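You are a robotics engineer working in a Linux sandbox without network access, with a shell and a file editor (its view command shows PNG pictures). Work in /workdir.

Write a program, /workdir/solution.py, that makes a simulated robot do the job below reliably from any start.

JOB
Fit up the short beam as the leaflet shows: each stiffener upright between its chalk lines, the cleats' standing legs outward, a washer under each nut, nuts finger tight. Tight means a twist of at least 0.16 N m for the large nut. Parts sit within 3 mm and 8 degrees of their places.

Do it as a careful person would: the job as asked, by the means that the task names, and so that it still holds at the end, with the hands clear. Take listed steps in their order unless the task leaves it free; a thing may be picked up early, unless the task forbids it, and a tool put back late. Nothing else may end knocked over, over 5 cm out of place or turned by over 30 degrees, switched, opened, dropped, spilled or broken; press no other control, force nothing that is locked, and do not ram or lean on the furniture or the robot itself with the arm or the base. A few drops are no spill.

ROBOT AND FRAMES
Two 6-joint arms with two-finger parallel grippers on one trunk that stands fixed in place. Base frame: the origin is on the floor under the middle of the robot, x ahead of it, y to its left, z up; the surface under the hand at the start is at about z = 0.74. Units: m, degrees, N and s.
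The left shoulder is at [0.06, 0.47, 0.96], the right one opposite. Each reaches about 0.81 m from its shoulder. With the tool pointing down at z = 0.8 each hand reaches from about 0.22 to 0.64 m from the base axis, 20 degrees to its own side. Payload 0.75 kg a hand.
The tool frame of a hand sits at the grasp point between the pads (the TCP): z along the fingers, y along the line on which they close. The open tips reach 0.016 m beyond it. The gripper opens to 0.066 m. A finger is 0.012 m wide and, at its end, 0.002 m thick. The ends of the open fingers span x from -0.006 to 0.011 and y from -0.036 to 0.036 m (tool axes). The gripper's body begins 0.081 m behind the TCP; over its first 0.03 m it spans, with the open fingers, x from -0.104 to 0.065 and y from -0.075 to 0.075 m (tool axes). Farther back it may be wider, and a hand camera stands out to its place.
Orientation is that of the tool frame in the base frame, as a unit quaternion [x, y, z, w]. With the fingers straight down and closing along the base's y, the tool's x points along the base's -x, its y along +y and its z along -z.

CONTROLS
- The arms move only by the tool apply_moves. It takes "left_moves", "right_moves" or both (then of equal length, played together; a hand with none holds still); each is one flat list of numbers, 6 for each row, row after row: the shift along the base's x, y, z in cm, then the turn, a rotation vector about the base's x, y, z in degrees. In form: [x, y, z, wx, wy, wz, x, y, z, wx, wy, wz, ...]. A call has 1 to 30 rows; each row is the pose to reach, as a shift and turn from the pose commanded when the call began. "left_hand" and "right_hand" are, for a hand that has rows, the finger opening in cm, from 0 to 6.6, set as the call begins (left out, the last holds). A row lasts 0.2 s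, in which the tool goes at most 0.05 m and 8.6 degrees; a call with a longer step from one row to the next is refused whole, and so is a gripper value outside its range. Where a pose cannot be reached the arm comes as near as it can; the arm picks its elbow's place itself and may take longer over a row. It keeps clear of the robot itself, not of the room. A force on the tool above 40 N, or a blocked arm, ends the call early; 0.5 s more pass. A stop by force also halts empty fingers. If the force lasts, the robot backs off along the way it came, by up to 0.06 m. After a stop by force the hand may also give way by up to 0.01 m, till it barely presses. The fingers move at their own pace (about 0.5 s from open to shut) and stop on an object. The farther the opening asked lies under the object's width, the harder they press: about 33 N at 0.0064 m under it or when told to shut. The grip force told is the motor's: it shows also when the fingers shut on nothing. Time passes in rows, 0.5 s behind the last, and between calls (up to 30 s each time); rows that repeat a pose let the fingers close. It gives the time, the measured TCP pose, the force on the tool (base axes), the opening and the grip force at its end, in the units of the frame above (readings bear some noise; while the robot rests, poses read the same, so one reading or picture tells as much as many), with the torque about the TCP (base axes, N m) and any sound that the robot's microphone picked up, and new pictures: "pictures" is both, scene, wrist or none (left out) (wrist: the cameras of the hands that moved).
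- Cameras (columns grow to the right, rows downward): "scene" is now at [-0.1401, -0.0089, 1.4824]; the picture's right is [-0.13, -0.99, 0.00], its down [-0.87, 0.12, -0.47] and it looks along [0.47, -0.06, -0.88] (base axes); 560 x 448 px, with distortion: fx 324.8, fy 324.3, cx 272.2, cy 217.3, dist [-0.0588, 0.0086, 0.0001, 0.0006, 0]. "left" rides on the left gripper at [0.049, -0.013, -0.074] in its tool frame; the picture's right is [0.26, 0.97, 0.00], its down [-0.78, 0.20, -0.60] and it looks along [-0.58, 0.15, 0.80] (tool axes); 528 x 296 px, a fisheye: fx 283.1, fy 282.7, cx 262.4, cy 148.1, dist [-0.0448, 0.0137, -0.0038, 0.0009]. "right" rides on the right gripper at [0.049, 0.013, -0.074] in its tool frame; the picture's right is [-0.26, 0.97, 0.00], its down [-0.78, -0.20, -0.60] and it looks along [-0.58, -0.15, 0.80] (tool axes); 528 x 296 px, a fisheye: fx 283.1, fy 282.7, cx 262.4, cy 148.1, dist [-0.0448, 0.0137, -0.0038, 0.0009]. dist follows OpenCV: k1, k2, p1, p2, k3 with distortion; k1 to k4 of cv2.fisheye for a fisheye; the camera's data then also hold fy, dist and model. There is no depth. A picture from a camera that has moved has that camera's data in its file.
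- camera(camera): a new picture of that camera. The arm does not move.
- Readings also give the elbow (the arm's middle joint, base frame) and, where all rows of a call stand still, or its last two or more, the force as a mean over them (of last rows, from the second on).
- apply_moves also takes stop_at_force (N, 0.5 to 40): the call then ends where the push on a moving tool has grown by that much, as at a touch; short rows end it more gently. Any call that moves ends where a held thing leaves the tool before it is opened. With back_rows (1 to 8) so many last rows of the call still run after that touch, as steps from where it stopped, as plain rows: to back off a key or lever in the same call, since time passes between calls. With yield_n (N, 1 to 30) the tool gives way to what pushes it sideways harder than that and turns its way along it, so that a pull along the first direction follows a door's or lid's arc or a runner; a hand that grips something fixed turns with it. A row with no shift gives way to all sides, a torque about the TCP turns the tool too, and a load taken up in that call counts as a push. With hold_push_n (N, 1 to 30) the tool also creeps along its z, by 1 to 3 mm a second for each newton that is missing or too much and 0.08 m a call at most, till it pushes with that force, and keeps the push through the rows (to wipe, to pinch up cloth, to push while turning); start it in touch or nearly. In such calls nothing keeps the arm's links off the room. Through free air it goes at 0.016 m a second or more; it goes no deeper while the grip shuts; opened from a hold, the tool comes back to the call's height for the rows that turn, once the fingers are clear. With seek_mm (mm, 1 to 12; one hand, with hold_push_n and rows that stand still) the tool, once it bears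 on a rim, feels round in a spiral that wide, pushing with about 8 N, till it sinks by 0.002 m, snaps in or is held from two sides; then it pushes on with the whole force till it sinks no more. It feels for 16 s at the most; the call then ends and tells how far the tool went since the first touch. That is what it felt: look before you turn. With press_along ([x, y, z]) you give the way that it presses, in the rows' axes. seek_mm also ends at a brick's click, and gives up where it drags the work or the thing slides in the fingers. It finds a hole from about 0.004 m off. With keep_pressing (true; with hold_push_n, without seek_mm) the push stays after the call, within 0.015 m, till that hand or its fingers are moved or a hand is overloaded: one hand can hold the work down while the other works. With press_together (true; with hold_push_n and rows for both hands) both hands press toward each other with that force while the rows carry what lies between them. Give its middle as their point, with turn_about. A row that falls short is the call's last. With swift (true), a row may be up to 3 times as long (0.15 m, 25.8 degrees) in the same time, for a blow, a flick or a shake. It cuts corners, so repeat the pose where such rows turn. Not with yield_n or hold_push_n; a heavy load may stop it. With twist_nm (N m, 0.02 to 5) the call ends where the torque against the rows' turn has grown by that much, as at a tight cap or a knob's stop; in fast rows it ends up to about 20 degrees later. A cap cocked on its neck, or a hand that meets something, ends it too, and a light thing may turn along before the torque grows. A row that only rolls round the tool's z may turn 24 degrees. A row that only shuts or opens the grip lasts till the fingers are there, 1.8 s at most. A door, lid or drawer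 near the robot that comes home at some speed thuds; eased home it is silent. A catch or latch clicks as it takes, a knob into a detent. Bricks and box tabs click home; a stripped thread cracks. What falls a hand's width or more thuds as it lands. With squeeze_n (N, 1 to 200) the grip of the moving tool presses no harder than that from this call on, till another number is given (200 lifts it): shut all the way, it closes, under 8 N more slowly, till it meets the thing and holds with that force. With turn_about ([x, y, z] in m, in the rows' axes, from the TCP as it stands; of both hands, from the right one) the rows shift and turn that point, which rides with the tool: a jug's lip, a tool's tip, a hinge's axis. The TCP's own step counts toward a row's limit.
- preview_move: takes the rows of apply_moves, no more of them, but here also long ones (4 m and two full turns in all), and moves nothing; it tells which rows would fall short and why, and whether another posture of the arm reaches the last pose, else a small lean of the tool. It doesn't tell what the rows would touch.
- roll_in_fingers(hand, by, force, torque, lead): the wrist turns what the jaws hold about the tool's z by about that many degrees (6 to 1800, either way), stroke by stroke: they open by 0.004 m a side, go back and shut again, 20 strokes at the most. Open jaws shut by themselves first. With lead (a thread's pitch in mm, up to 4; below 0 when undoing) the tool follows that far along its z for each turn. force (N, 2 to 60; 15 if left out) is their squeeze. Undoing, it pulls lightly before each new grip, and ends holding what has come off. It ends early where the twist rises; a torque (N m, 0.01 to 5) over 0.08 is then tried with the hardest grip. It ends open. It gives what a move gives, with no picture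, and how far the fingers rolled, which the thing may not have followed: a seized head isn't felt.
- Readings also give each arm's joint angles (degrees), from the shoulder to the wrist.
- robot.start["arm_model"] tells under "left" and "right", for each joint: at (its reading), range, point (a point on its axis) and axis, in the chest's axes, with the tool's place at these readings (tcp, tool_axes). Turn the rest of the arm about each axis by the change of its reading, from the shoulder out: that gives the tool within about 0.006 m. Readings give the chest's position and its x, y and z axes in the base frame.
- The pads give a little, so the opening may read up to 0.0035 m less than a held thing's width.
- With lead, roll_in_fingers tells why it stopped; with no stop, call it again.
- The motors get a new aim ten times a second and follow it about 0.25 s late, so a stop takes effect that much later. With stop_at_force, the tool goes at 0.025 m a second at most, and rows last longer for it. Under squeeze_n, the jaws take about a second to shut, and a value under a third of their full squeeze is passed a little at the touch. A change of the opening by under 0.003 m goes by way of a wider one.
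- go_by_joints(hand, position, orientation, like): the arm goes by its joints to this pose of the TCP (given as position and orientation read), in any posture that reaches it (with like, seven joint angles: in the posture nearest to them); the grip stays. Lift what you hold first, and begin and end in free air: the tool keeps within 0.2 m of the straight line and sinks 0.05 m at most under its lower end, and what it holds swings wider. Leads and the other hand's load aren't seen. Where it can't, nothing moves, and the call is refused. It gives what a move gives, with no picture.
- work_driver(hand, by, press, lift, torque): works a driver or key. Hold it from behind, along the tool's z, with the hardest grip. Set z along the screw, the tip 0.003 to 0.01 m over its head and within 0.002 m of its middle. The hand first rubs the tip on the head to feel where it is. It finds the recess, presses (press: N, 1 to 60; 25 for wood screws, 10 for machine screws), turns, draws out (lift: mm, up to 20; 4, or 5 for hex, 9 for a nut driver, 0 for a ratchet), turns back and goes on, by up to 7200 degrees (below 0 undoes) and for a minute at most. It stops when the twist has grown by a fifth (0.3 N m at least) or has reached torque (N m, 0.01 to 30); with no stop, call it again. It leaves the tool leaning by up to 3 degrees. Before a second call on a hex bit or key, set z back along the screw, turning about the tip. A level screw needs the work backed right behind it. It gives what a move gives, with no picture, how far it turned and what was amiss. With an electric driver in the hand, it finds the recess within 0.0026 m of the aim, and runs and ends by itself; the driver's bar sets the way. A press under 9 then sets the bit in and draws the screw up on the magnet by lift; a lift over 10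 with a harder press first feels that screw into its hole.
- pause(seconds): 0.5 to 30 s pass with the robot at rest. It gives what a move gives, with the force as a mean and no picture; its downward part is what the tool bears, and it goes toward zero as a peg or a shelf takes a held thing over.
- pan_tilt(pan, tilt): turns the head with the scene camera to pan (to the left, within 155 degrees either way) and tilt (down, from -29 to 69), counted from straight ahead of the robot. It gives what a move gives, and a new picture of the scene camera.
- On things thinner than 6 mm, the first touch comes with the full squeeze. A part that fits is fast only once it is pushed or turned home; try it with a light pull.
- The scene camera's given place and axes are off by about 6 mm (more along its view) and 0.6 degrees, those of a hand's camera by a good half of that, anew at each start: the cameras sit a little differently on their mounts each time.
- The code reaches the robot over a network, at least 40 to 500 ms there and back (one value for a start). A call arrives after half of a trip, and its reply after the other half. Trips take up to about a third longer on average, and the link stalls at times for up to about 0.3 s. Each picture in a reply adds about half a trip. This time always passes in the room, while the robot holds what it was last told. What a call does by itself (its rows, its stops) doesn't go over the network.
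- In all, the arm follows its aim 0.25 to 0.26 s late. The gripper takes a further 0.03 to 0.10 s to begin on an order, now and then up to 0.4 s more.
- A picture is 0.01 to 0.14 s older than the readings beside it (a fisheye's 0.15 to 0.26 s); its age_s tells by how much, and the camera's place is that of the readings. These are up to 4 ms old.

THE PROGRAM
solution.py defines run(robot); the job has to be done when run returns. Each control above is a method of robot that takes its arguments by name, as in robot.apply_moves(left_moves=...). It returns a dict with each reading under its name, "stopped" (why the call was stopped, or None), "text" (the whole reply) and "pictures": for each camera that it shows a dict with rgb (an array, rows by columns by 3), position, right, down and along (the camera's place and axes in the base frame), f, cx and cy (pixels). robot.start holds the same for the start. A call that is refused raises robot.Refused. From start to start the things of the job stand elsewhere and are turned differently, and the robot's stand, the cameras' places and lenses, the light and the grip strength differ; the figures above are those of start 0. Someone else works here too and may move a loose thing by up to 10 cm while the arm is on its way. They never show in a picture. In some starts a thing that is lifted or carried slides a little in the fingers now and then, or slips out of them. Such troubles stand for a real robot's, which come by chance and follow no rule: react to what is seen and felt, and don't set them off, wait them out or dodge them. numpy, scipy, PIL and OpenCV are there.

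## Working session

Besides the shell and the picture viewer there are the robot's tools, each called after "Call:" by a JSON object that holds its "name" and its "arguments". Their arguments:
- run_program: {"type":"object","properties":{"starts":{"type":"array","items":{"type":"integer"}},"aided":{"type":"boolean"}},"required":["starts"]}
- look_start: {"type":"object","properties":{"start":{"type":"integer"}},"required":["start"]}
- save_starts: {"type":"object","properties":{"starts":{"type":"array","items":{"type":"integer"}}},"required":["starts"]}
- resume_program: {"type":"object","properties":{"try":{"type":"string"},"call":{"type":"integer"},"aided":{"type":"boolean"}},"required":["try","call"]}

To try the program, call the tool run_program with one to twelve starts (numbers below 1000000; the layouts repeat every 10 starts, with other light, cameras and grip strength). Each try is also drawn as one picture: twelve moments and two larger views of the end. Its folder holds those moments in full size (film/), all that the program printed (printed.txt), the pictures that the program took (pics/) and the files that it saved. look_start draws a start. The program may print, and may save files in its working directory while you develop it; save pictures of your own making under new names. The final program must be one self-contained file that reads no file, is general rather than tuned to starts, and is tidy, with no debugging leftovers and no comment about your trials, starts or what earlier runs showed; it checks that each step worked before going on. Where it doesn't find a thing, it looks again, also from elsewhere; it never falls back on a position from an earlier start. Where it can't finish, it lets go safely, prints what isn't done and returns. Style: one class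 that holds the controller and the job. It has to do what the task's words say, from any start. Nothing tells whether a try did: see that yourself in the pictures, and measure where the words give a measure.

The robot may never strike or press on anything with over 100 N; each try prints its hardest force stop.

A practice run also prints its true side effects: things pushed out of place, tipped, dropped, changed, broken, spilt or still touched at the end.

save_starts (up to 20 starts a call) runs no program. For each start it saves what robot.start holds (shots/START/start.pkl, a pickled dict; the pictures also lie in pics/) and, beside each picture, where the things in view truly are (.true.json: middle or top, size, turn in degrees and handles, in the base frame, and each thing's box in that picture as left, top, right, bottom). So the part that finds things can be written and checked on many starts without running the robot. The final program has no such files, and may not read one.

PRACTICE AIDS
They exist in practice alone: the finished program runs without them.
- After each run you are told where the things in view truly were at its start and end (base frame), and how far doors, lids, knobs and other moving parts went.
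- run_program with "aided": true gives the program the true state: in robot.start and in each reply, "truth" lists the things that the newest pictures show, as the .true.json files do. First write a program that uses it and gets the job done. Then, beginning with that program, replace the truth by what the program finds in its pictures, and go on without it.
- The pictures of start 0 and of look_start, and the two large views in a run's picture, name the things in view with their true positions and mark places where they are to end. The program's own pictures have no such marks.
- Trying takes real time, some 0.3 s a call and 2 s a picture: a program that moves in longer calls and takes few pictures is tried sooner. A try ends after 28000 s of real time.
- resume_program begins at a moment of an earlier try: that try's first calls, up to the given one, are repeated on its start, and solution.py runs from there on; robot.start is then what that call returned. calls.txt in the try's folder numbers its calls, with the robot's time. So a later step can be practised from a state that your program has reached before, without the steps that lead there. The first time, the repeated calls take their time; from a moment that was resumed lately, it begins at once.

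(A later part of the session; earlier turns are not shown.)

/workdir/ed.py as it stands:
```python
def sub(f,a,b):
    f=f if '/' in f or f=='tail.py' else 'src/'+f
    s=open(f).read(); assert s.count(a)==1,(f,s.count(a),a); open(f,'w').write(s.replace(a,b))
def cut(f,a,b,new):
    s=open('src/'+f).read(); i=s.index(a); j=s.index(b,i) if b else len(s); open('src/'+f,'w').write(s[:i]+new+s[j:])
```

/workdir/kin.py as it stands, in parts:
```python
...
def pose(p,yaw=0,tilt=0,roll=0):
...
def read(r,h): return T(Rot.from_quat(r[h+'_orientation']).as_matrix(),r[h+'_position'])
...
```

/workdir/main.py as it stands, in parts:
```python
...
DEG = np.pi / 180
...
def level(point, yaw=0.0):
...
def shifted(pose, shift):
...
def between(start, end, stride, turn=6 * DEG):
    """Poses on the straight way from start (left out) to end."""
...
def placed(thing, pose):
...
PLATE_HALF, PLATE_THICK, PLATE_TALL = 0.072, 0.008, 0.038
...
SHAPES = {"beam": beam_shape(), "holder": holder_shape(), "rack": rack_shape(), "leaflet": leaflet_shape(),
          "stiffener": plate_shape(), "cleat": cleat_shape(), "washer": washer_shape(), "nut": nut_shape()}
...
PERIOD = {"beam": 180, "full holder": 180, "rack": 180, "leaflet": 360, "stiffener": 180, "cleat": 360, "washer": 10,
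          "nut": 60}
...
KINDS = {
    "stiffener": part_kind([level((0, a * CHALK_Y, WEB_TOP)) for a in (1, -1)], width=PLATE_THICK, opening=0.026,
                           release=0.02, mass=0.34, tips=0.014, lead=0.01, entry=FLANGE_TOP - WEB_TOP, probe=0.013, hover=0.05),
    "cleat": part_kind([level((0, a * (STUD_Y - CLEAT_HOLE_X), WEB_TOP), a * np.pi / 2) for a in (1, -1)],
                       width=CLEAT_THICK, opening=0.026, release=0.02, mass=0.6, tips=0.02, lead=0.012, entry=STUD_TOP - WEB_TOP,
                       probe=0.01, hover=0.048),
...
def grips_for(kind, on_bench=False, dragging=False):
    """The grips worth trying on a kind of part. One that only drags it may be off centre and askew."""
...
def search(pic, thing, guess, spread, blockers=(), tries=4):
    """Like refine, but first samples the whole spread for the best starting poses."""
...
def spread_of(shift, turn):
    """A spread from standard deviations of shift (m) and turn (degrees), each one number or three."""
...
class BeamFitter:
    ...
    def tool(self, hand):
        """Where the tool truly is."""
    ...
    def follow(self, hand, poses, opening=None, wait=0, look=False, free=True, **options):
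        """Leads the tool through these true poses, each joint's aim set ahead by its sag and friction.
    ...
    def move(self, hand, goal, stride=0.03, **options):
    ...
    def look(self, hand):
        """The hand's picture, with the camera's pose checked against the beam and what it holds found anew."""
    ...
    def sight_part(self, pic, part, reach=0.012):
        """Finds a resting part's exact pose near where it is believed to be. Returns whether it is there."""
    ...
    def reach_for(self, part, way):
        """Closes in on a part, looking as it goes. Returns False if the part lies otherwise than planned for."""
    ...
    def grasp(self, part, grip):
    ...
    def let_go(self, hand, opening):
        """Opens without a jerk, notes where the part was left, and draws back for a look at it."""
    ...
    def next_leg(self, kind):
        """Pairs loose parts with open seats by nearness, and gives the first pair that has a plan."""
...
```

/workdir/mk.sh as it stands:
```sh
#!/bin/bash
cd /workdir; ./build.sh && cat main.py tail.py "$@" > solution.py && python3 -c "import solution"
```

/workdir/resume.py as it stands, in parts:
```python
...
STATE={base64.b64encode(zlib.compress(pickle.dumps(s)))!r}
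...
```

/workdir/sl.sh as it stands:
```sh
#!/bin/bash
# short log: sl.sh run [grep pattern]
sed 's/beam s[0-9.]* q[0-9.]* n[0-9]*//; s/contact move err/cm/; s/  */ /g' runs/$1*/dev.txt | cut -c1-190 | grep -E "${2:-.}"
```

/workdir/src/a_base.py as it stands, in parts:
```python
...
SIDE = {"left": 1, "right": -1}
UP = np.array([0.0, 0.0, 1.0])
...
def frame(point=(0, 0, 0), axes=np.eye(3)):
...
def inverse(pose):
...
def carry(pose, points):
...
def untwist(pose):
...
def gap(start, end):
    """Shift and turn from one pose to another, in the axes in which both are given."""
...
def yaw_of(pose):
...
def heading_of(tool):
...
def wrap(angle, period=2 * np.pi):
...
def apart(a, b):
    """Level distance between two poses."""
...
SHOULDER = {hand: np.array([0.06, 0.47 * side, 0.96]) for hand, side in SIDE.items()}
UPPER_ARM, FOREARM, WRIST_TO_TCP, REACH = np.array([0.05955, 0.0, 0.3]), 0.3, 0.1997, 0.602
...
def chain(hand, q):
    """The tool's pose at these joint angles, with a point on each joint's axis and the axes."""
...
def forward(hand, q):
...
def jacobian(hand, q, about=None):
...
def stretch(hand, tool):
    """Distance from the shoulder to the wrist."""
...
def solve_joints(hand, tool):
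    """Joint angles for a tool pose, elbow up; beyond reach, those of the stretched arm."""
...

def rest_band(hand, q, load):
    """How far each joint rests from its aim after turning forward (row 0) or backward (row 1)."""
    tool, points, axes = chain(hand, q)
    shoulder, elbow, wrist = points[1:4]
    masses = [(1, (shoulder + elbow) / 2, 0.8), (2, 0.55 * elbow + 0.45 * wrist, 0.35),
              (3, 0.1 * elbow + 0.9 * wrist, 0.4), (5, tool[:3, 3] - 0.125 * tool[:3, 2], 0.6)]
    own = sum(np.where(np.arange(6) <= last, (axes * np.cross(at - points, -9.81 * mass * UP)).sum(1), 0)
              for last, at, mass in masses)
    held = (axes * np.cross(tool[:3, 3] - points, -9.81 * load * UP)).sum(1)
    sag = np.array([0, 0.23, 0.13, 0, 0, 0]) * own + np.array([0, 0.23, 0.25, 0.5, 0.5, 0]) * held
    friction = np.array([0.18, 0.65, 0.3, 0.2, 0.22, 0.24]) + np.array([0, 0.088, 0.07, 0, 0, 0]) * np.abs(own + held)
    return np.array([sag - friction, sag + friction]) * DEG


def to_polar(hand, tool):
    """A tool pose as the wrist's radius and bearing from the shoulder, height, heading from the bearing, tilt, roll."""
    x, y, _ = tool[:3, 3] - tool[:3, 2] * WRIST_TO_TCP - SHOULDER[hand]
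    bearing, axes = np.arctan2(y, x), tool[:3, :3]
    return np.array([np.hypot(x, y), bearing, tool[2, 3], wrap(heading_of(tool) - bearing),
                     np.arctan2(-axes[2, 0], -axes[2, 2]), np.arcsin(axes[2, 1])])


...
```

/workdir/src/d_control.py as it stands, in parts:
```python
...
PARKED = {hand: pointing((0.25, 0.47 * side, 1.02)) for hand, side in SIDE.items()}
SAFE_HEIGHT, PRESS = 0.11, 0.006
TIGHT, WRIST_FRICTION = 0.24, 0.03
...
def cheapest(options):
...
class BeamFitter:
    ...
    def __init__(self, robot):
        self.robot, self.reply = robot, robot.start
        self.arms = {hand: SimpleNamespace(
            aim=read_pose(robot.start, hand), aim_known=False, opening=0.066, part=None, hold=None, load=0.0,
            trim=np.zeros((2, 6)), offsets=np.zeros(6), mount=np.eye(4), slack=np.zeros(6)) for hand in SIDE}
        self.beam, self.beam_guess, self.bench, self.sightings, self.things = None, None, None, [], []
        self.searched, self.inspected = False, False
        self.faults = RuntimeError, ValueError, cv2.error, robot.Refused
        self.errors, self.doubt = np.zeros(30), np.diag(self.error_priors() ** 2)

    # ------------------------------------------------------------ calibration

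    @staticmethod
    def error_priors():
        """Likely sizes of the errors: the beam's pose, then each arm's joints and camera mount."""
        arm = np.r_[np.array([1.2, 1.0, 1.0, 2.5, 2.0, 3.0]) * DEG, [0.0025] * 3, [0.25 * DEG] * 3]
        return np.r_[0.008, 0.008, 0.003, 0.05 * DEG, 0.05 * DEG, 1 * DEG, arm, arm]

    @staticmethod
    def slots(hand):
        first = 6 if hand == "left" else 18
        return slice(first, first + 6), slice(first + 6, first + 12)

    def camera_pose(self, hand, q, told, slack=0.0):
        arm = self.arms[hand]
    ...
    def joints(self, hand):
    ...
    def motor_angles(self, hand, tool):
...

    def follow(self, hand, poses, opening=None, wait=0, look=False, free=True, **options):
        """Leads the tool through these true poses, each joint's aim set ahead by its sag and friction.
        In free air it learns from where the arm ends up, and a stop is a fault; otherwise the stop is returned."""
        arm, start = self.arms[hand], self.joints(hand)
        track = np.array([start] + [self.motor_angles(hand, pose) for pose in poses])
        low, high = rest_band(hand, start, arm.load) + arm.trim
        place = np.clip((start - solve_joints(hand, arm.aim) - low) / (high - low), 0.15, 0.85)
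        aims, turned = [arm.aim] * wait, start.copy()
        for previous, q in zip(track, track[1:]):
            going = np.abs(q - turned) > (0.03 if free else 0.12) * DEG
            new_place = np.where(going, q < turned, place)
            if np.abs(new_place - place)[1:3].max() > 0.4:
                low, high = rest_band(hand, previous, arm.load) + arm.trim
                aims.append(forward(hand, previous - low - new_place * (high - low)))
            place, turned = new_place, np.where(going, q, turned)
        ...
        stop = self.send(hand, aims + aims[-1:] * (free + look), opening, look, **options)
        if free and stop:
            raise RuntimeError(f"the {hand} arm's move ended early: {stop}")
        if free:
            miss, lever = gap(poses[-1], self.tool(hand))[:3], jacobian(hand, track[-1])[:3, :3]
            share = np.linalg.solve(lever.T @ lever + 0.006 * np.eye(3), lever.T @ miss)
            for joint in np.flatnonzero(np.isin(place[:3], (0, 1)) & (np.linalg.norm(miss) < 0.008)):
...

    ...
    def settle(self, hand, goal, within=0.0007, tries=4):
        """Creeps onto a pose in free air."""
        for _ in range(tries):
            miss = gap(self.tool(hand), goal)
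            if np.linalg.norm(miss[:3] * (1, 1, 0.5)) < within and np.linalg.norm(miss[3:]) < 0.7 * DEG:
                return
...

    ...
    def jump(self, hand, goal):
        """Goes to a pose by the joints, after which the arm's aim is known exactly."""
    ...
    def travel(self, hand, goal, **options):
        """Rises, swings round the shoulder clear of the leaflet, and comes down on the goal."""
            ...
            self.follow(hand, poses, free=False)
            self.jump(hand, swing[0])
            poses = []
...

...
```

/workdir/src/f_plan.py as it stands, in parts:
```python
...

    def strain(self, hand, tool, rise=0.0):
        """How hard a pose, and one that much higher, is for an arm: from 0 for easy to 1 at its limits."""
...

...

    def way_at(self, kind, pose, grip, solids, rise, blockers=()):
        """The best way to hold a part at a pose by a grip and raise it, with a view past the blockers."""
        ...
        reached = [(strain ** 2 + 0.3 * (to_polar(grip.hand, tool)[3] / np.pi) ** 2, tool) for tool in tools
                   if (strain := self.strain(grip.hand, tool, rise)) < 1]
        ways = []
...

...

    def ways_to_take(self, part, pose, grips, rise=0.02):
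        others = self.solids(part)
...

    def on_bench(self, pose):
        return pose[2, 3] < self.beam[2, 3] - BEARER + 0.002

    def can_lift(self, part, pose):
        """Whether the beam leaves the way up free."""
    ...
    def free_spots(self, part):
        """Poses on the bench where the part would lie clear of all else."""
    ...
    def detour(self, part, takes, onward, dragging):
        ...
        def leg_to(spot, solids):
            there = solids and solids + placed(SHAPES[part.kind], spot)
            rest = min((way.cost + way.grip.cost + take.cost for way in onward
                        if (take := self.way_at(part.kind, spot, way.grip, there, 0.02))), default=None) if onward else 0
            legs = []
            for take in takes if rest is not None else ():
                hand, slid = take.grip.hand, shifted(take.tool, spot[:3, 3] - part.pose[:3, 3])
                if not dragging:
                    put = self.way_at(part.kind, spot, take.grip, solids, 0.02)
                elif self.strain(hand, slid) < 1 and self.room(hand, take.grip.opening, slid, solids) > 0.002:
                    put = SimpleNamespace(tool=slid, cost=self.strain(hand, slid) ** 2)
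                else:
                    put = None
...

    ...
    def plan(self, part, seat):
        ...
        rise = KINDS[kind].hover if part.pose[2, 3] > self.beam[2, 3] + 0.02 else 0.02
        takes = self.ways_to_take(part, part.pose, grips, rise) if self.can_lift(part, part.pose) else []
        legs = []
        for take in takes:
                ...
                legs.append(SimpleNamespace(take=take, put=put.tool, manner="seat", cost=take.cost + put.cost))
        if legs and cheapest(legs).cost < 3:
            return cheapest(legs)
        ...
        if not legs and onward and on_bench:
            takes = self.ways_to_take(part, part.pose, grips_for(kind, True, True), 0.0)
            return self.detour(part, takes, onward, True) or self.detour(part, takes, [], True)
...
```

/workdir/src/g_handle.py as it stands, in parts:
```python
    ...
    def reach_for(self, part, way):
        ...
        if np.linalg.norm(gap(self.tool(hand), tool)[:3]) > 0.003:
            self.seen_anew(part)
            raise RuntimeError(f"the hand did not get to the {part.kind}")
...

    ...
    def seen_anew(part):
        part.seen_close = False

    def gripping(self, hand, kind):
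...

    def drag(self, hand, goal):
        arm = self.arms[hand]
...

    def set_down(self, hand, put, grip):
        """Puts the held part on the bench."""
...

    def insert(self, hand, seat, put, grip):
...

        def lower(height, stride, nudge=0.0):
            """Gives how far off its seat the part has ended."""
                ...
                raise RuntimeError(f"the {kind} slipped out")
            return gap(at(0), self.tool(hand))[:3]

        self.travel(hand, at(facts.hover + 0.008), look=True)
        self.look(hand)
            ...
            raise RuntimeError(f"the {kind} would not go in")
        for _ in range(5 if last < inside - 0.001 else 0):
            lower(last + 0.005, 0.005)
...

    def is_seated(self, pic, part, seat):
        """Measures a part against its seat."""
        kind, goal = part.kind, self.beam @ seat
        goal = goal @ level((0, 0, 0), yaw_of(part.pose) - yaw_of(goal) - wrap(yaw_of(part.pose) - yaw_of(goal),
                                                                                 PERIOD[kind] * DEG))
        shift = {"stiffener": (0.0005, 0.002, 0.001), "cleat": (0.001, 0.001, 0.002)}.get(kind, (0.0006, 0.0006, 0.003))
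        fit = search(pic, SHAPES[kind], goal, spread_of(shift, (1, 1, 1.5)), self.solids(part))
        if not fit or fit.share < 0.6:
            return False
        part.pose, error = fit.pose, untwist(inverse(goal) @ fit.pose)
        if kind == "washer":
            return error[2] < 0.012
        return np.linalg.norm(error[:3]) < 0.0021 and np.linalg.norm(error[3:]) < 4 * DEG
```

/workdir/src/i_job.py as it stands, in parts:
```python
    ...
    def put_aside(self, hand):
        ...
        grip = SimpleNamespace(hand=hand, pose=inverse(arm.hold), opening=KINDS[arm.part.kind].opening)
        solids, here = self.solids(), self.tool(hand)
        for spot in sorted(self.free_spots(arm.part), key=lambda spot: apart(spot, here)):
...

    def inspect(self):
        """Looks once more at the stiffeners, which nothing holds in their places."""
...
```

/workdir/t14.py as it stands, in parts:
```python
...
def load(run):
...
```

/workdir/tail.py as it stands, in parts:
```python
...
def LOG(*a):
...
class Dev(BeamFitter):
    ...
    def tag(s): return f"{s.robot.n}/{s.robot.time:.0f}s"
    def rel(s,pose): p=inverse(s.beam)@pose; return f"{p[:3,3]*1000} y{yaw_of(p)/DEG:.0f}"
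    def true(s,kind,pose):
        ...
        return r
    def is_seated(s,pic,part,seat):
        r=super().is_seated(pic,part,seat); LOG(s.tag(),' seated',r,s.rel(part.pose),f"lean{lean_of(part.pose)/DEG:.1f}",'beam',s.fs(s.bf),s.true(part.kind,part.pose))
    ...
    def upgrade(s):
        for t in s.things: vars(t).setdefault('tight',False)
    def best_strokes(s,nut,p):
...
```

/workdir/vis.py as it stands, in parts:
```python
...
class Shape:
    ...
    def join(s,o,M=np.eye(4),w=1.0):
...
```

```bash
cd /workdir; cat > x1.py <<'E'

def run(robot):
    import base64,zlib
    s=Dev(robot); vars(s).update(pickle.loads(zlib.decompress(base64.b64decode(STATE)))); s.robot.n=322
    part,index,leg=s.next_leg('nut'); grip=leg.take.grip; h=grip.hand
    s.reach_for(part,leg.take); s.grasp(part,grip)
    t0=s.tool(h); c=part.pose[:3,3]; away=np.array([0.35,-0.93,0])
    for k in range(10):
        sign=(-1)**k; pull=0.005+0.0007*k
        now=s.tool(h); cn=(now@s.arms[h].hold)[:3,3]
        goal=level(np.r_[cn[:2],c[2]]+pull*away,sign*14*DEG)@level(-c)@t0
        r=s.follow(h,between(now,goal,0.01,4*DEG),free=False,look=False)
        LOG(s.tag(),k,r,s.rel(s.tool(h)@s.arms[h].hold),'F',s.reply[h+'_force'],s.reply[h+'_moment'],s.reply[h+'_grip_width'],s.true('nut',part.pose))
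        if r or np.linalg.norm(((s.tool(h)@s.arms[h].hold)[:3,3]-c)[:2])>0.012: break
    s.let_go(h,0.042); s.sight_part(s.look(h),part,0.02)
E
python3 resume.py runs/013_start30 322 x1.py
```

```text
(no output)
```

Call:
{"name": "resume_program", "arguments": {"try": "013_start30", "call": 322, "aided": true}}

```text
start 30: the program ran to its end; ended at 738 s after 12 calls; force stops 0; side effects: none; picture: runs/014_start30/film.png
truly, at the start (base frame, m): stiffener plate middle [0.3, 0.295, 0.762], turned -90.0 degrees; end cleat middle [0.418, 0.22, 0.765], turned -128.0 degrees; stiffener plate middle [0.3, -0.395, 0.762], turned -90.0 degrees; end cleat middle [0.492, -0.298, 0.765], turned 25.0 degrees; thick washer middle [0.27, 0.136, 0.758], turned -90.0 degrees; thick washer middle [0.27, 0.082, 0.758], turned -90.0 degrees; thick washer middle [0.27, 0.028, 0.758], turned -90.0 degrees; thick washer middle [0.27, -0.026, 0.758], turned -90.0 degrees; large nut middle [0.35, -0.04, 0.746], turned -119.0 degrees; large nut middle [0.26, -0.122, 0.746], turned -15.0 degrees; large nut middle [0.374, -0.26, 0.746], turned 1.0 degrees; large nut middle [0.236, -0.258, 0.746], turned 17.0 degrees; beam leaflet middle [0.674, 0.011, 0.873], turned -76.0 degrees
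truly, at the end (base frame, m): stiffener plate middle [0.445, -0.005, 0.814], turned 0.0 degrees; end cleat middle [0.444, 0.112, 0.82], turned 90.0 degrees; stiffener plate middle [0.445, -0.096, 0.814], turned -180.0 degrees; end cleat middle [0.446, -0.212, 0.82], turned -90.0 degrees; thick washer middle [0.417, 0.099, 0.803], turned -15.0 degrees; thick washer middle [0.473, 0.1, 0.803], turned -30.0 degrees; thick washer middle [0.418, -0.2, 0.803], turned -159.0 degrees; thick washer middle [0.473, -0.201, 0.803], turned -160.0 degrees; large nut middle [0.473, 0.1, 0.812], turned 7.0 degrees; large nut middle [0.417, 0.1, 0.812], turned -178.0 degrees; large nut middle [0.375, -0.259, 0.747], turned 4.0 degrees; large nut middle [0.236, -0.258, 0.746], turned 17.0 degrees; beam leaflet middle [0.674, 0.011, 0.873], turned -76.0 degrees
```

```bash
cd /workdir; ./sl.sh 014
```

```text
322/710s PLAN nut [ -70.3 -209.6 -12. ] y0 -> 2 drag right c2.3 t25 h90>90 1s
324/721s see True s0.92 q0.73 n54 [ -71.2 -209.9 -11.9] y1 moved [-0.9 -0.3 0.1] true [0.374, -0.26] z0.739 y1 t2
325/723s see True s0.92 q0.70 n68 [ -71.1 -209.6 -11.5] y1 moved [0.1 0.2 0.3] true [0.374, -0.26] z0.739 y1 t2
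328/727s grasp w 0.0232 29.9 off [-0.4 -0.9 -0.1]
329/729s 0 None [ -70.6 -211.4 -11.6] y14 F [-3.9, 3.3, 0.1] [0.04, -0.07, -0.43] 0.0243 true [0.375, -0.259] z0.739 y4 t2
330/731s 1 None [ -71.2 -215.7 -11.4] y-11 F [-2.2, -0.7, 0.8] [0.03, 0.18, 0.4] 0.0236 true [0.375, -0.259] z0.739 y3 t3
 !331 stopped in row 8 (right hand): the held thing left the tool; the commanded pose is now the measured one
331/734s 2 stopped in row 8 (right hand): the held thing left the tool; the commanded pose is now the measured one [ -65.9 -226.9 -12.8] y15 F [1.1, -0.7, -0.4] [-0.01, 0.04, 0.05] 0.0002 tr
334/738s see True s0.87 q0.65 n56 [ -70.7 -208.9 -12.3] y5 moved [-4.8 18.1 0.6] true [0.375, -0.259] z0.739 y4 t3
```

```bash
cd /workdir; cat > x1.py <<'E'

def run(robot):
    import base64,zlib
    s=Dev(robot); vars(s).update(pickle.loads(zlib.decompress(base64.b64decode(STATE)))); s.robot.n=322
    part,index,leg=s.next_leg('nut'); grip=leg.take.grip; h=grip.hand
    s.reach_for(part,leg.take); s.grasp(part,grip)
    t0=s.tool(h); c=part.pose[:3,3]
    def rep(k,r): LOG(s.tag(),k,r,s.rel(s.tool(h)@s.arms[h].hold),'F',s.reply[h+'_force'],s.reply[h+'_moment'],s.reply[h+'_grip_width'],s.true('nut',part.pose))
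    for d in (np.array([0.02,-0.004,0]),np.array([0.026,-0.008,0])):
        r=s.move(h,shifted(t0,d),0.005,free=False); rep('push',r)
        for k in range(4):
            s.reply=s.robot.pause(seconds=10); rep(k,s.reply['stopped'])
        if np.linalg.norm(((s.tool(h)@s.arms[h].hold)[:3,3]-c)[:2])>0.012: break
    s.let_go(h,0.042); s.sight_part(s.look(h),part,0.02)
E
python3 resume.py runs/013_start30 322 x1.py
```

```text
(no output)
```

Call:
{"name": "resume_program", "arguments": {"try": "013_start30", "call": 322, "aided": true}}

```text
start 30: the program ran to its end; ended at 778 s after 16 calls; force stops 0; side effects: none; picture: runs/015_start30/film.png
truly, at the start (base frame, m): stiffener plate middle [0.3, 0.295, 0.762], turned -90.0 degrees; end cleat middle [0.418, 0.22, 0.765], turned -128.0 degrees; stiffener plate middle [0.3, -0.395, 0.762], turned -90.0 degrees; end cleat middle [0.492, -0.298, 0.765], turned 25.0 degrees; thick washer middle [0.27, 0.136, 0.758], turned -90.0 degrees; thick washer middle [0.27, 0.082, 0.758], turned -90.0 degrees; thick washer middle [0.27, 0.028, 0.758], turned -90.0 degrees; thick washer middle [0.27, -0.026, 0.758], turned -90.0 degrees; large nut middle [0.35, -0.04, 0.746], turned -119.0 degrees; large nut middle [0.26, -0.122, 0.746], turned -15.0 degrees; large nut middle [0.374, -0.26, 0.746], turned 1.0 degrees; large nut middle [0.236, -0.258, 0.746], turned 17.0 degrees; beam leaflet middle [0.674, 0.011, 0.873], turned -76.0 degrees
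truly, at the end (base frame, m): stiffener plate middle [0.445, -0.005, 0.814], turned 0.0 degrees; end cleat middle [0.444, 0.112, 0.82], turned 90.0 degrees; stiffener plate middle [0.445, -0.096, 0.814], turned -180.0 degrees; end cleat middle [0.446, -0.212, 0.82], turned -90.0 degrees; thick washer middle [0.417, 0.099, 0.803], turned -15.0 degrees; thick washer middle [0.473, 0.1, 0.803], turned -30.0 degrees; thick washer middle [0.418, -0.2, 0.803], turned -159.0 degrees; thick washer middle [0.473, -0.201, 0.803], turned -160.0 degrees; large nut middle [0.473, 0.1, 0.812], turned 7.0 degrees; large nut middle [0.417, 0.1, 0.812], turned -178.0 degrees; large nut middle [0.396, -0.262, 0.746], turned 2.0 degrees; large nut middle [0.236, -0.258, 0.746], turned 17.0 degrees; beam leaflet middle [0.674, 0.011, 0.873], turned -76.0 degrees
```

```bash
cd /workdir; ./sl.sh 015
```

```text
322/710s PLAN nut [ -70.3 -209.6 -12. ] y0 -> 2 drag right c2.3 t25 h90>90 1s
324/721s see True s0.89 q0.71 n54 [ -71.2 -209.7 -11.8] y1 moved [-0.9 -0.1 0.2] true [0.374, -0.26] z0.739 y1 t2
325/723s see True s0.91 q0.70 n68 [ -71.1 -209.7 -11.6] y1 moved [ 0.1 -0.1 0.2] true [0.374, -0.26] z0.739 y1 t2
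330/730s grasp w 0.0231 30.3 off [ 0.4 -0.7 0.1]
331/731s cm [-18.2 4.2 -0.9] F [-27.9, -8.2, 22.4] [ -70.3 -209.6 -12.4] y4
331/731s push None [ -70.3 -209.6 -12.4] y4 F [-27.9, -8.2, 22.4] [-0.01, 0.16, 0.01] 0.0232 true [0.375, -0.259] z0.739 y2 t2
332/742s 0 None [ -66.9 -208.8 -12.6] y4 F [-20.6, -3.9, 15.3] [0.0, 0.28, 0.24] 0.0232 true [0.378, -0.258] z0.739 y4 t2
333/752s 1 None [ -63.9 -208.2 -12.6] y4 F [-15.8, -2.5, 12.5] [0.07, 0.2, 0.23] 0.0231 true [0.381, -0.258] z0.739 y4 t2
334/763s 2 None [ -50.7 -212.7 -11.9] y2 F [-2.0, -0.2, 3.4] [0.0, 0.08, 0.06] 0.0231 true [0.395, -0.262] z0.74 y2 t2
335/774s 3 None [ -49.6 -212.9 -12. ] y2 F [-0.9, -0.3, 5.3] [0.05, 0.06, 0.03] 0.0231 true [0.396, -0.262] z0.74 y2 t2
338/778s see True s0.92 q0.64 n69 [ -49.3 -213. -11.9] y2 moved [ 0.2 -0.1 0.1] true [0.396, -0.262] z0.74 y2 t0
```

```bash
cd /workdir; cat t3.py; cat t11.py | head -30; python3 pv.py 013_start36 45 46 101 98 2>&1 | tail -1; ls runs/013_start36/ov | tr '\n' ' '
```

```text
from t1 import *
import sys
def world(k):
    pic,r,B=load(k); s=BeamFitter(SimpleNamespace(start=r)); s.beam=B
    locate(pic,B); cover_solids(pic,placed(SHAPES['beam'],B),1); L=find_leaflet(pic,B).pose; cover_solids(pic,placed(SHAPES['leaflet'],L)); s.bench=find_bench(pic,B)
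    T=lambda kind,pose: SimpleNamespace(kind=kind,pose=pose,seat=None)
    s.things=[T('leaflet',L),T('rack',shifted(B,(-.175,.105,-.012))@level((0,0,0),np.pi/2))]+[T('holder',shifted(B,(-.145,a*.345,-.012))@level((0,0,0),np.pi/2)) for a in (1,-1)]
    s.things+=[T(NAMES[t['name']],level([*t['centre'][:2],max(t['foot_top_z'][0],.74)],t['yaw']*DEG)) for t in r['truth'] if t['name'] in NAMES]
    return s
if __name__=='__main__':
  for k in map(int,sys.argv[1:]):
    s=world(k); print('L',k%10)
    for kind,facts in KINDS.items():
        parts=[t for t in s.things if t.kind==kind]; seats=[s.beam@x for x in facts.seats]
        I,J=linear_sum_assignment([[apart(p.pose,x)**2 for x in seats] for p in parts]); out=[]
        for i,j in zip(I,J):
            p=parts[i]; txt=''
            for leg in range(3):
                t0=time.time(); pl=s.plan(p,seats[j])
                if not pl: txt+='NONE '; break
                g=inverse(p.pose)@pl.take.tool
                txt+=f"{pl.manner[0]}{pl.take.grip.hand[0].upper()} c{pl.cost:.1f} t{to_polar(pl.take.grip.hand,pl.take.tool)[4]/DEG:.0f} h{heading_of(pl.take.tool)/DEG:.0f}>{heading_of(pl.put)/DEG:.0f} "+(f"({time.time()-t0:.0f}s) " if time.time()-t0>2 else '')
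                if pl.manner=='seat': break
                p.pose=pl.put@inverse(g); txt+=f"@{np.rint(p.pose[:2,3]*1000).astype(int)} "
            p.pose=seats[j]; out.append(txt)
        print('  ',kind[:3],'| '.join(out))
from t3 import *
import main
def world2(k):
    s=world(k); s.things=[t for t in s.things if t.kind not in KINDS]
    for kind,f in KINDS.items():
        for i,seat in enumerate(f.seats): s.add(kind,s.beam@seat).seat=i
    return s
if __name__=='__main__':
  for k in (26,27,28):
    s=world2(k)
    for idx in (0,1,2,3):
      nut=s.all_of('nut')[idx]; solids=s.solids(nut)
      for h in (0,0.011) if (k,idx)==(26,0) else (0,):
        txt=''
        for tips in (0.002,0.005,0.007):
          best=[]
          for hand in SIDE:
            if SIDE[hand]*(1 if idx<2 else -1)<0: continue
            for tilt in (0,10,20,25,30,33,36,40,43,46,50):
                g=SimpleNamespace(hand=hand,pose=grip_pose('nut',tilt,tips))
                t=s.sweep(g,nut.pose[:3,3]+h*UP,0.032,solids,0.004)
                if t: best.append((round((t[1]-t[0])/DEG),tilt,round((t[0]+heading_of(g.pose))/DEG)))
          txt+=f" tips{tips} {sorted(best)[::-1][:2]}"
        print(k,idx,h,txt,flush=True)
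0005_notice_cleat.jpg 0005_notice_nut.jpg 0018_see.jpg 0019_see.jpg 0024_held.jpg 0029_see.jpg 0031_see.jpg 0035_held.jpg 0036_held.jpg 0045_seated.jpg 0046_see.jpg 0061_held.jpg 0066_see.jpg 0067_see.jpg 0073_held.jpg 0074_held.jpg 0084_seated.jpg 0085_see.jpg 0086_see.jpg 0090_held.jpg 0091_held.jpg 0101_seated.jpg 0103_see.jpg 0104_see.jpg 
```

```bash
cd /workdir; python3 -c "
import cv2,numpy as np
ims=[cv2.imread('runs/013_start36/ov/'+n) for n in ('0045_seated.jpg','0084_seated.jpg')]
cv2.imwrite('v/a.png',np.hstack([i[:,100:700] for i in ims]))"
```

```text
(no output)
```

View /workdir/v/a.png

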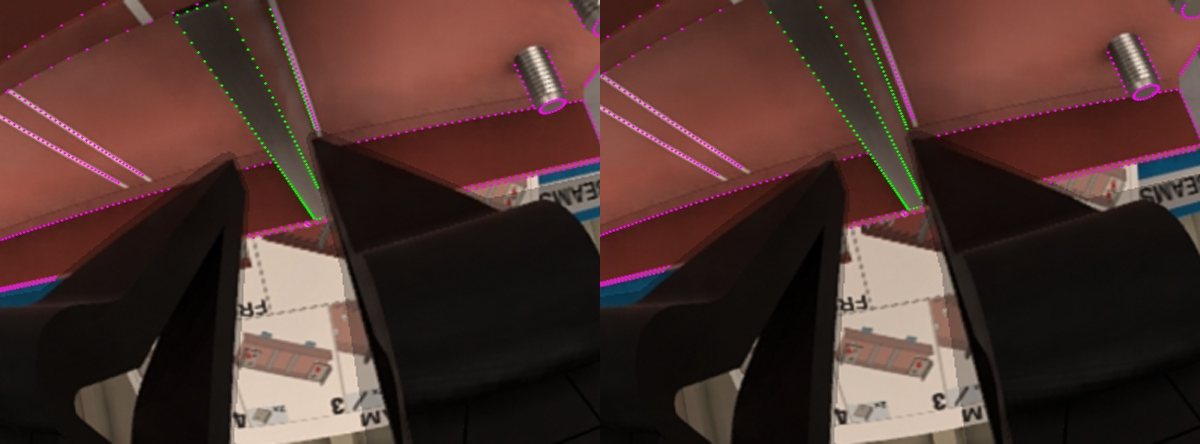

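```bash
cd /workdir; cat > e1.py <<'E'
from ed import *
cut('a_base.py','def rest_band','def to_polar','''def weights(hand, q, load):
    """The torques on the joints from the arm's own weight and from its load."""
    tool, points, axes = chain(hand, q)
    shoulder, elbow, wrist = points[1:4]
    masses = [(1, (shoulder + elbow) / 2, 0.8), (2, 0.55 * elbow + 0.45 * wrist, 0.35),
              (3, 0.1 * elbow + 0.9 * wrist, 0.4), (5, tool[:3, 3] - 0.125 * tool[:3, 2], 0.6)]
    own = sum(np.where(np.arange(6) <= last, (axes * np.cross(at - points, -9.81 * mass * UP)).sum(1), 0)
              for last, at, mass in masses)
    return own, (axes * np.cross(tool[:3, 3] - points, -9.81 * load * UP)).sum(1)


def shoulder_torque(hand, q, load):
    return sum(weights(hand, q, load))[1]


def rest_band(hand, q, load):
    """How far each joint rests from its aim after turning forward (row 0) or backward (row 1)."""
    own, held = weights(hand, q, load)
    sag = np.array([0, 0.23, 0.13, 0, 0, 0]) * own + np.array([0, 0.23, 0.25, 0.5, 0.5, 0]) * held
    friction = np.array([0.18, 0.65, 0.3, 0.2, 0.22, 0.24]) + np.array([0, 0.088, 0.07, 0, 0, 0]) * np.abs(own + held)
    return np.array([sag - friction, sag + friction]) * DEG


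def with_shoulder_at(hand, q, angle, point):
    """Joint angles that keep a point of the tool frame in place with the shoulder at another angle; the tool leans."""
    goal, free, trust = forward(hand, q) @ frame(point), np.arange(6) != 1, np.repeat([1, 0.01], 3)
    q = np.where(free, q, angle)
    for _ in range(6):
        now = forward(hand, q) @ frame(point)
        rows = jacobian(hand, q, now[:3, 3])[:, free] * trust[:, None]
        q[free] += np.clip(np.linalg.lstsq(rows, gap(now, goal) * trust, rcond=None)[0], -0.3, 0.3)
    return q


''')
sub('d_control.py','SAFE_HEIGHT, PRESS = 0.11, 0.006','SAFE_HEIGHT, PRESS, LIFT_TORQUE = 0.11, 0.006, 9.9')
sub('d_control.py','''            trim=np.zeros((2, 6)), offsets=np.zeros(6), mount=np.eye(4), slack=np.zeros(6)) for hand in SIDE}''','''            strength=LIFT_TORQUE, trim=np.zeros((2, 6)), offsets=np.zeros(6), mount=np.eye(4), slack=np.zeros(6))
            for hand in SIDE}''')
sub('d_control.py','''    def follow(self''','''    def overloaded(self, hand, q):
        """Whether the shoulder can only hold or lower its load here, but not raise it."""
        arm = self.arms[hand]
        return arm.load > 0 and shoulder_torque(hand, q, arm.load) > arm.strength

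    def track_for(self, hand, poses):
        """Motor angles from here through the poses. An overloaded shoulder stays, and the tool leans instead."""
        track = [self.joints(hand)]
        for pose in poses:
            q = self.motor_angles(hand, pose)
            if q[1] < track[-1][1] and self.overloaded(hand, track[-1]):
                q = with_shoulder_at(hand, q, track[-1][1], self.arms[hand].hold[:3, 3])
            track.append(q)
        return np.array(track)

    def follow(self''')
sub('d_control.py','''        arm, start = self.arms[hand], self.joints(hand)
        track = np.array([start] + [self.motor_angles(hand, pose) for pose in poses])
        low, high''','''        arm, start, track = self.arms[hand], self.joints(hand), self.track_for(hand, poses)
        low, high''')
sub('d_control.py','''        if free and stop:
            raise RuntimeError(f"the {hand} arm's move ended early: {stop}")
        if free:
            miss, lever = gap(poses[-1], self.tool(hand))[:3], jacobian(hand, track[-1])[:3, :3]
''','''        if stop and "blocked" in stop and (torque := shoulder_torque(hand, self.joints(hand), arm.load)) > 9:
            arm.strength = min(arm.strength, torque - 0.2)
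        if free and stop:
            raise RuntimeError(f"the {hand} arm's move ended early: {stop}")
        if free:
            miss = gap(forward(hand, track[-1]), forward(hand, self.joints(hand)))[:3]
            lever = jacobian(hand, track[-1])[:3, :3]
''')
sub('d_control.py','''            miss = gap(self.tool(hand), goal)
            if''','''            miss = gap(*(forward(hand, q) for q in self.track_for(hand, [goal])))
            if''')
sub('d_control.py','''            self.jump(hand, swing[0])''','''            self.jump(hand, self.tool(hand))''')
# planner
cut('f_plan.py','    def strain','    @staticmethod','''    def strain(self, hand, tool, rise=0.0, load=0.0):
        """How hard a pose, one that much higher and lifting a load there are: from 0 for easy to 1 at the limits."""
        span = stretch(hand, tool)
        if not 0.2 < span < REACH:
            return np.inf
        q = self.motor_angles(hand, tool)
        heavy = shoulder_torque(hand, q, load) - self.arms[hand].strength + 1.25 if load else 0
        q = q / DEG
        return max((span - 0.54) / (REACH - 0.54), (-q[2] - 50) / 16, (q[1] - 55) / 14.3, (abs(q[3]) - 60) / 40,
                   (30 - q[4]) / 18, (q[4] - 100) / 20, (abs(q[5]) - 130) / 33, heavy,
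                   self.strain(hand, shifted(tool, rise * UP)) if rise else 0)

''')
sub('f_plan.py','solids, rise, blockers=()):','solids, rise, load=0.0, blockers=()):')
sub('f_plan.py','self.strain(grip.hand, tool, rise)) < 1]','self.strain(grip.hand, tool, rise, load)) < 1]')
cut('f_plan.py','    def ways_to_take','    def on_bench','''    def ways_to_take(self, part, grips, rise, load):
        others = self.solids(part)
        solids = others + placed(SHAPES[part.kind], part.pose)
        ways = [way for grip in grips if (way := self.way_at(part.kind, part.pose, grip, solids, rise, load, others))]
        for way in ways:
            way.cost += way.grip.cost
        return sorted(ways, key=lambda way: way.cost)

    def sits_in(self, part, seat):
        """Whether a stiffener stands in the beam so near a seat that it need only be slid there."""
        off = np.abs(carry(inverse(seat), part.pose[:3, 3]))
        return part.kind == "stiffener" and (off < (0.004, 0.03, 0.004)).all()

''')
sub('f_plan.py','''            rest = min((way.cost + way.grip.cost + take.cost for way in onward
                        if (take := self.way_at(part.kind, spot, way.grip, there, 0.02))), default=None) if onward else 0
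''','''            rest = min((way.cost + way.grip.cost + take.cost for way in onward
                        if (take := self.way_at(part.kind, spot, way.grip, there, 0.02, KINDS[part.kind].mass))),
                       default=None)
            if not onward:
                rest = 20 * min(abs(apart(spot, frame(point)) - 0.42) for point in SHOULDER.values())
''')
sub('f_plan.py','''                    put = SimpleNamespace(tool=slid, cost=self.strain(hand, slid) ** 2)
''','''                    askew = 1 - abs((slid - take.tool)[:3, 3] @ slid[:3, 1]) / apart(spot, part.pose)
                    put = SimpleNamespace(tool=slid, cost=self.strain(hand, slid) ** 2 + 3 * askew * (part.kind == "nut"))
''')
sub('f_plan.py','''        takes = self.ways_to_take(part, part.pose, grips, rise) if self.can_lift(part, part.pose) else []
''','''        rise, load = (0.01, 0.0) if self.sits_in(part, seat) else (rise, KINDS[kind].mass)
        takes = self.ways_to_take(part, grips, rise, load) if self.can_lift(part, part.pose) else []
''')
sub('f_plan.py','''        if legs and cheapest(legs).cost < 3:''','''        if legs and cheapest(legs).cost < 3 or self.sits_in(part, seat):''')
sub('f_plan.py','self.ways_to_take(part, part.pose, grips_for(kind, True, True), 0.0)','self.ways_to_take(part, grips_for(kind, True, True), 0.0, 0.0)')
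# handling
cut('g_handle.py','    def drag','    def set_down','''    def work_loose(self, hand, way):
        """Pulls steadily, mostly with a jaw's face, at a nut that may stick under the beam. Returns whether it came."""
        start = self.tool(hand)
        along = abs(way @ start[:3, 1])
        pull = way / max(along / 0.018, np.sqrt(max(way @ way - along ** 2, 0)) / 0.006, 1)
        for _ in range(12):
            goal = shifted(start, (self.tool(hand) - start)[:3, 3] * (1, 1, 0) + pull)
            if self.move(hand, goal, 0.006, free=False):
                break
            if apart(self.tool(hand), goal) < 0.45 * np.linalg.norm(pull):
                return True
            self.reply = self.robot.pause(seconds=8)
            if apart(self.tool(hand), start) > 0.012:
                return True
        return False

    def drag(self, hand, goal):
        """Slides the held part over the bench, which bears its weight."""
        part, start = self.arms[hand].part, self.tool(hand)
        way = (goal - start)[:3, 3] * (1, 1, 0)
        if part.kind != "nut" or self.work_loose(hand, way):
            self.move(hand, shifted(start, way - 0.001 * UP), 0.008, free=False)
        part.seen_close = False
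        if not self.gripping(hand, part.kind):
            self.arms[hand].part = None
            raise RuntimeError(f"the {part.kind} slipped out")
        self.let_go(hand, KINDS[part.kind].opening + 0.006)

''')
sub('g_handle.py','''    @staticmethod
    def seen_anew(part):
        part.seen_close = False

''','')
s=open('src/g_handle.py').read().replace('self.seen_anew(part)','part.seen_close = False'); open('src/g_handle.py','w').write(s)
cut('g_handle.py','''        self.travel(hand, at(facts.hover + 0.008), look=True)''','''        for _ in range(5 if last''','''        def enter():
            self.travel(hand, at(facts.hover + 0.008), look=True)
            self.look(hand)
            for x, y in ((0, 0), (0, 0), (1, 0), (-1, 0), (0, 1), (0, -1), (2, 0), (-2, 0)):
                nudge = 0.0022 * np.array([x, y * (kind != "stiffener"), 0])
                self.move(hand, shifted(at(facts.entry + 0.006), nudge), 0.012, look=True)
                self.look(hand)
                self.settle(hand, shifted(at(facts.entry + 0.004), nudge))
                off = lower(inside - 0.004 * (kind == "nut"), 0.003, nudge)
                if off[2] - inside + (np.linalg.norm(off[:2]) + 0.001) * (kind == "nut") < 0.004:
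                    return
                self.move(hand, shifted(self.tool(hand), 0.008 * UP), 0.008, free=False)
            raise RuntimeError(f"the {kind} would not go in")

        inside = max(facts.entry - facts.probe, last)
        if not self.sits_in(arm.part, self.beam @ seat):
            enter()
''')
sub('g_handle.py','''            return gap(at(0), self.tool(hand))[:3]''','''            return (self.tool(hand) @ arm.hold - at(0) @ arm.hold)[:3, 3]''')
cut('g_handle.py','    def is_seated',None,'''    def is_seated(self, pic, part, seat):
        """Measures a part against its seat; a stiffener at its top, whose edges show best."""
        kind, goal = part.kind, self.beam @ seat
        turn = yaw_of(part.pose) - yaw_of(goal)
        goal = goal @ level((0, 0, 0), turn - wrap(turn, PERIOD[kind] * DEG))
        spread = {"stiffener": spread_of((0.0005, 0.002, 0.001), (0.15, 0.5, 1.5)),
                  "cleat": spread_of((0.001, 0.001, 0.002), (1, 1, 1.5)),
                  "washer": spread_of((0.0006, 0.0006, 0.003), (1, 1, 1.5))}[kind]
        fit = search(pic, SHAPES[kind], goal, spread, self.solids(part))
        if not fit or fit.share < 0.6:
            return False
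        top = frame(PLATE_TALL * (kind == "stiffener") * UP)
        part.pose = level((fit.pose @ top - top)[:3, 3], yaw_of(fit.pose))
        error = untwist(inverse(goal @ top) @ fit.pose @ top)
        if kind == "washer":
            return error[2] < 0.012
        return np.linalg.norm(error[:3]) < 0.0021 and np.linalg.norm(error[3:]) < 4 * DEG
''')
cut('i_job.py','''        solids, here = self.solids(), self.tool(hand)''','    def inspect','''        kind, solids, here, q = arm.part.kind, self.solids(), self.tool(hand), self.joints(hand)
        ways = []
        for spot in sorted(self.free_spots(arm.part), key=lambda spot: apart(spot, here)):
            if way := self.way_at(kind, spot, grip, solids, 0.025):
                raising = max(q[1] - self.motor_angles(hand, way.tool)[1], 0) * self.overloaded(hand, q)
                ways.append(SimpleNamespace(tool=way.tool, cost=way.cost + 5 * apart(spot, here) + 20 * raising))
            if len(ways) > 60:
                break
        if not ways:
            raise RuntimeError(f"there is no room to put the {kind} down")
        self.set_down(hand, cheapest(ways).tool, grip)

''')
sub('tail.py',"for t in s.things: vars(t).setdefault('tight',False)","for a in s.arms.values(): vars(a).setdefault('strength',LIFT_TORQUE)")
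sub('./t3.py',"SimpleNamespace(start=r)","SimpleNamespace(start=r,Refused=OSError)")
sub('./t3.py',"h{heading_of(pl.take.tool)/DEG:.0f}>{heading_of(pl.put)/DEG:.0f} \"","h{heading_of(pl.take.tool)/DEG:.0f}>{heading_of(pl.put)/DEG:.0f} \"+(' '.join(f'{shoulder_torque(pl.take.grip.hand,solve_joints(pl.take.grip.hand,x),facts.mass):.1f}' for x in (pl.take.tool,pl.put))+' ')*(facts.mass>0)+\"\"")
sub('./t3.py',"for kind,facts in KINDS.items():","for kind,facts in list(KINDS.items())[:int(os.environ.get('N',4))]:")
sub('./t3.py',"import sys","import sys,os")
sub('./t3.py',"range(3)","range(4)")
E
python3 e1.py && ./mk.sh && (N=2 python3 t3.py 20 21 22 23 24 > a.txt 2>&1 & N=2 python3 t3.py 25 26 27 28 29 > b.txt 2>&1; wait; cat a.txt b.txt)
```

```text
L 0
   sti sL c1.5 t25 h-90>-0 4.7 10.0 | sR c0.9 t0 h90>-0 4.3 9.3 
   cle sL c0.3 t0 h-38>180 8.7 9.9 | dR c1.9 t0 h115>115 10.0 8.8 @[ 440 -328] sR c0.1 t0 h115>-0 8.8 8.7 
L 1
   sti sL c1.4 t20 h-90>-0 5.2 9.9 | sR c1.4 t20 h90>-0 5.2 9.9 
   cle sL c0.1 t10 h-61>-0 8.6 9.8 | rR c4.7 t33 h-21>90 9.6 8.4 @[ 510 -350] sR c0.1 t0 h-90>-0 8.6 10.1 
L 2
   sti sL c1.4 t20 h-90>-0 5.2 9.9 | sR c1.4 t20 h90>-0 5.2 9.9 
   cle sL c0.9 t-10 h-123>-0 9.5 10.5 | sR c0.6 t-10 h-130>-0 9.2 10.5 
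L 3
   sti sL c1.5 t25 h-90>-0 4.7 10.0 | sR c0.9 t0 h90>-0 4.3 9.3 
   cle sL c0.3 t0 h-104>-0 9.1 9.9 | sR c0.0 t0 h14>-0 7.3 8.7 
L 4
   sti sL c1.9 t33 h-90>-0 6.0 10.2 | sR c1.9 t33 h90>-0 6.0 10.2 
   cle dL c4.8 t15 h22>22 12.1 9.8 @[533 366] rL c3.8 t40 h47>-90 9.6 8.4 @[510 350] sL c0.2 t10 h90>-0 8.7 10.6 | dR c2.7 t0 h35>35 11.2 8.8 @[ 501 -357] sR c0.6 t0 h35>180 8.8 11.0 
L 5
   sti sL c1.5 t25 h-90>-0 4.7 10.0 | sR c0.9 t0 h90>-0 4.3 9.3 
   cle rL c3.8 t40 h-76>-120 9.6 8.8 @[470 250] sL c0.1 t0 h60>-0 8.6 9.9 | sR c0.1 t0 h109>-0 8.3 8.7 
L 6
   sti rL c4.2 t10 h-90>-90 7.6 9.4 @[370   0] sR c1.5 t40 h90>-0 8.6 10.6 | sR c1.4 t25 h90>-0 6.8 10.0 
   cle dL c4.9 t25 h-11>-11 12.3 9.9 @[563 275] rL c4.6 t36 h-11>-90 9.6 8.4 @[510 450] sL c1.1 t33 h90>-0 8.5 11.9 | sR c2.2 t33 h17>-0 9.6 9.7 
L 7
   sti sL c4.6 t50 h-90>-0 7.0 10.9 | sR c1.9 t33 h90>-0 6.8 10.3 
   cle dL c6.9 t35 h-40>-40 12.4 10.2 @[602 359] dL c3.0 t15 h-65>-65 11.3 9.6 @[524 404] sL c1.2 t30 h-65>-0 9.4 11.4 | dR c4.3 t15 h22>22 11.6 9.2 @[ 579 -393] rR c2.9 t25 h22>120 9.3 9.7 @[ 550 -400] sR c0.4 t10 h-60>-0 9.1 11.1 
L 8
   sti sL c2.6 t40 h-90>-0 6.9 10.7 | sR c2.6 t40 h90>-0 6.9 10.7 
   cle dL c2.1 t0 h-88>-88 10.9 8.6 @[516 384] sL c0.4 t20 h92>-0 8.8 11.2 | sR c1.5 t36 h-10>-0 9.5 10.7 
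L 9
   sti sL c1.1 t10 h-90>-0 5.1 9.6 | sR c2.0 t30 h90>-0 5.4 10.4 
   cle dL c1.8 t15 h7>7 10.7 8.3 @[507 360] sL c0.1 t10 h7>-0 8.5 9.2 | dR c2.1 t0 h95>95 10.3 9.3 @[ 429 -240] sR c0.3 t10 h95>-0 9.1 10.4 
```

Call:
{"name": "run_program", "arguments": {"starts": [36,37], "aided": true}}

```text
start 36: the program ran to its end; ended at 2370 s after 1225 calls; force stops 1, the hardest at 40 N; side effects: none; picture: runs/016_start36/film.png
truly, at the start (base frame, m): stiffener plate middle [0.45, 0.245, 0.762], turned -90.0 degrees; end cleat middle [0.667, 0.215, 0.765], turned -101.0 degrees; stiffener plate middle [0.45, -0.445, 0.762], turned -90.0 degrees; end cleat middle [0.601, -0.422, 0.765], turned -73.0 degrees; thick washer middle [0.42, 0.086, 0.758], turned -90.0 degrees; thick washer middle [0.42, 0.032, 0.758], turned -90.0 degrees; thick washer middle [0.42, -0.022, 0.758], turned -90.0 degrees; thick washer middle [0.42, -0.076, 0.758], turned -90.0 degrees; large nut middle [0.381, -0.146, 0.746], turned -72.0 degrees; large nut middle [0.37, -0.203, 0.746], turned 27.0 degrees; large nut middle [0.436, -0.243, 0.746], turned 1.0 degrees; large nut middle [0.504, -0.333, 0.746], turned 15.0 degrees
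truly, at the end (base frame, m): stiffener plate middle [0.595, -0.056, 0.814], turned 180.0 degrees; end cleat middle [0.594, 0.064, 0.82], turned 90.0 degrees; stiffener plate middle [0.595, -0.146, 0.814], turned 180.0 degrees; end cleat middle [0.595, -0.263, 0.82], turned -90.0 degrees; thick washer middle [0.567, 0.051, 0.803], turned -80.0 degrees; thick washer middle [0.623, 0.049, 0.803], turned -73.0 degrees; large nut middle [0.623, 0.05, 0.814], turned -90.0 degrees; large nut middle [0.37, -0.203, 0.746], turned 27.0 degrees; large nut middle [0.436, -0.243, 0.746], turned 1.0 degrees; large nut middle [0.504, -0.333, 0.746], turned 15.0 degrees
Trouble: the left arm's move ended early: stopped in row 28 (left hand): the held thing left the tool; the commanded pose is now the measured one
Trouble: the fingers missed a nut
Trouble: the fingers missed a nut
Trouble: a nut does not run down tight
Trouble: a nut does not run down tight
Trouble: the fingers missed a nut
Trouble: a nut does not run down tight
Not done: 4 x nut

start 37: the program ran to its end; ended at 462 s after 132 calls; force stops 0; side effects: none; picture: runs/016_start37/film.png
truly, at the start (base frame, m): stiffener plate middle [0.45, 0.295, 0.762], turned -90.0 degrees; end cleat middle [0.706, 0.299, 0.765], turned 25.0 degrees; stiffener plate middle [0.45, -0.395, 0.762], turned -90.0 degrees; end cleat middle [0.699, -0.393, 0.765], turned 112.0 degrees; thick washer middle [0.42, 0.136, 0.758], turned -90.0 degrees; thick washer middle [0.42, 0.082, 0.758], turned -90.0 degrees; thick washer middle [0.42, 0.028, 0.758], turned -90.0 degrees; thick washer middle [0.42, -0.026, 0.758], turned -90.0 degrees; large nut middle [0.474, -0.004, 0.746], turned 156.0 degrees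; large nut middle [0.377, -0.107, 0.746], turned 18.0 degrees; large nut middle [0.503, -0.078, 0.747], turned 44.0 degrees; large nut middle [0.539, -0.298, 0.746], turned 44.0 degrees
truly, at the end (base frame, m): stiffener plate middle [0.597, -0.003, 0.828], turned 180.0 degrees; end cleat middle [0.706, 0.299, 0.765], turned 25.0 degrees; stiffener plate middle [0.45, -0.395, 0.762], turned -90.0 degrees; end cleat middle [0.699, -0.393, 0.765], turned 112.0 degrees; thick washer middle [0.42, 0.136, 0.758], turned -90.0 degrees; thick washer middle [0.42, 0.082, 0.758], turned -90.0 degrees; thick washer middle [0.42, 0.028, 0.758], turned -90.0 degrees; thick washer middle [0.42, -0.026, 0.758], turned -90.0 degrees; large nut middle [0.474, -0.004, 0.746], turned 156.0 degrees; large nut middle [0.377, -0.107, 0.746], turned 18.0 degrees; large nut middle [0.503, -0.078, 0.747], turned 44.0 degrees; large nut middle [0.539, -0.298, 0.746], turned 44.0 degrees
Trouble: the stiffener is not on its seat
Not done: 2 x stiffener, 2 x cleat, 4 x washer, 4 x nut
```

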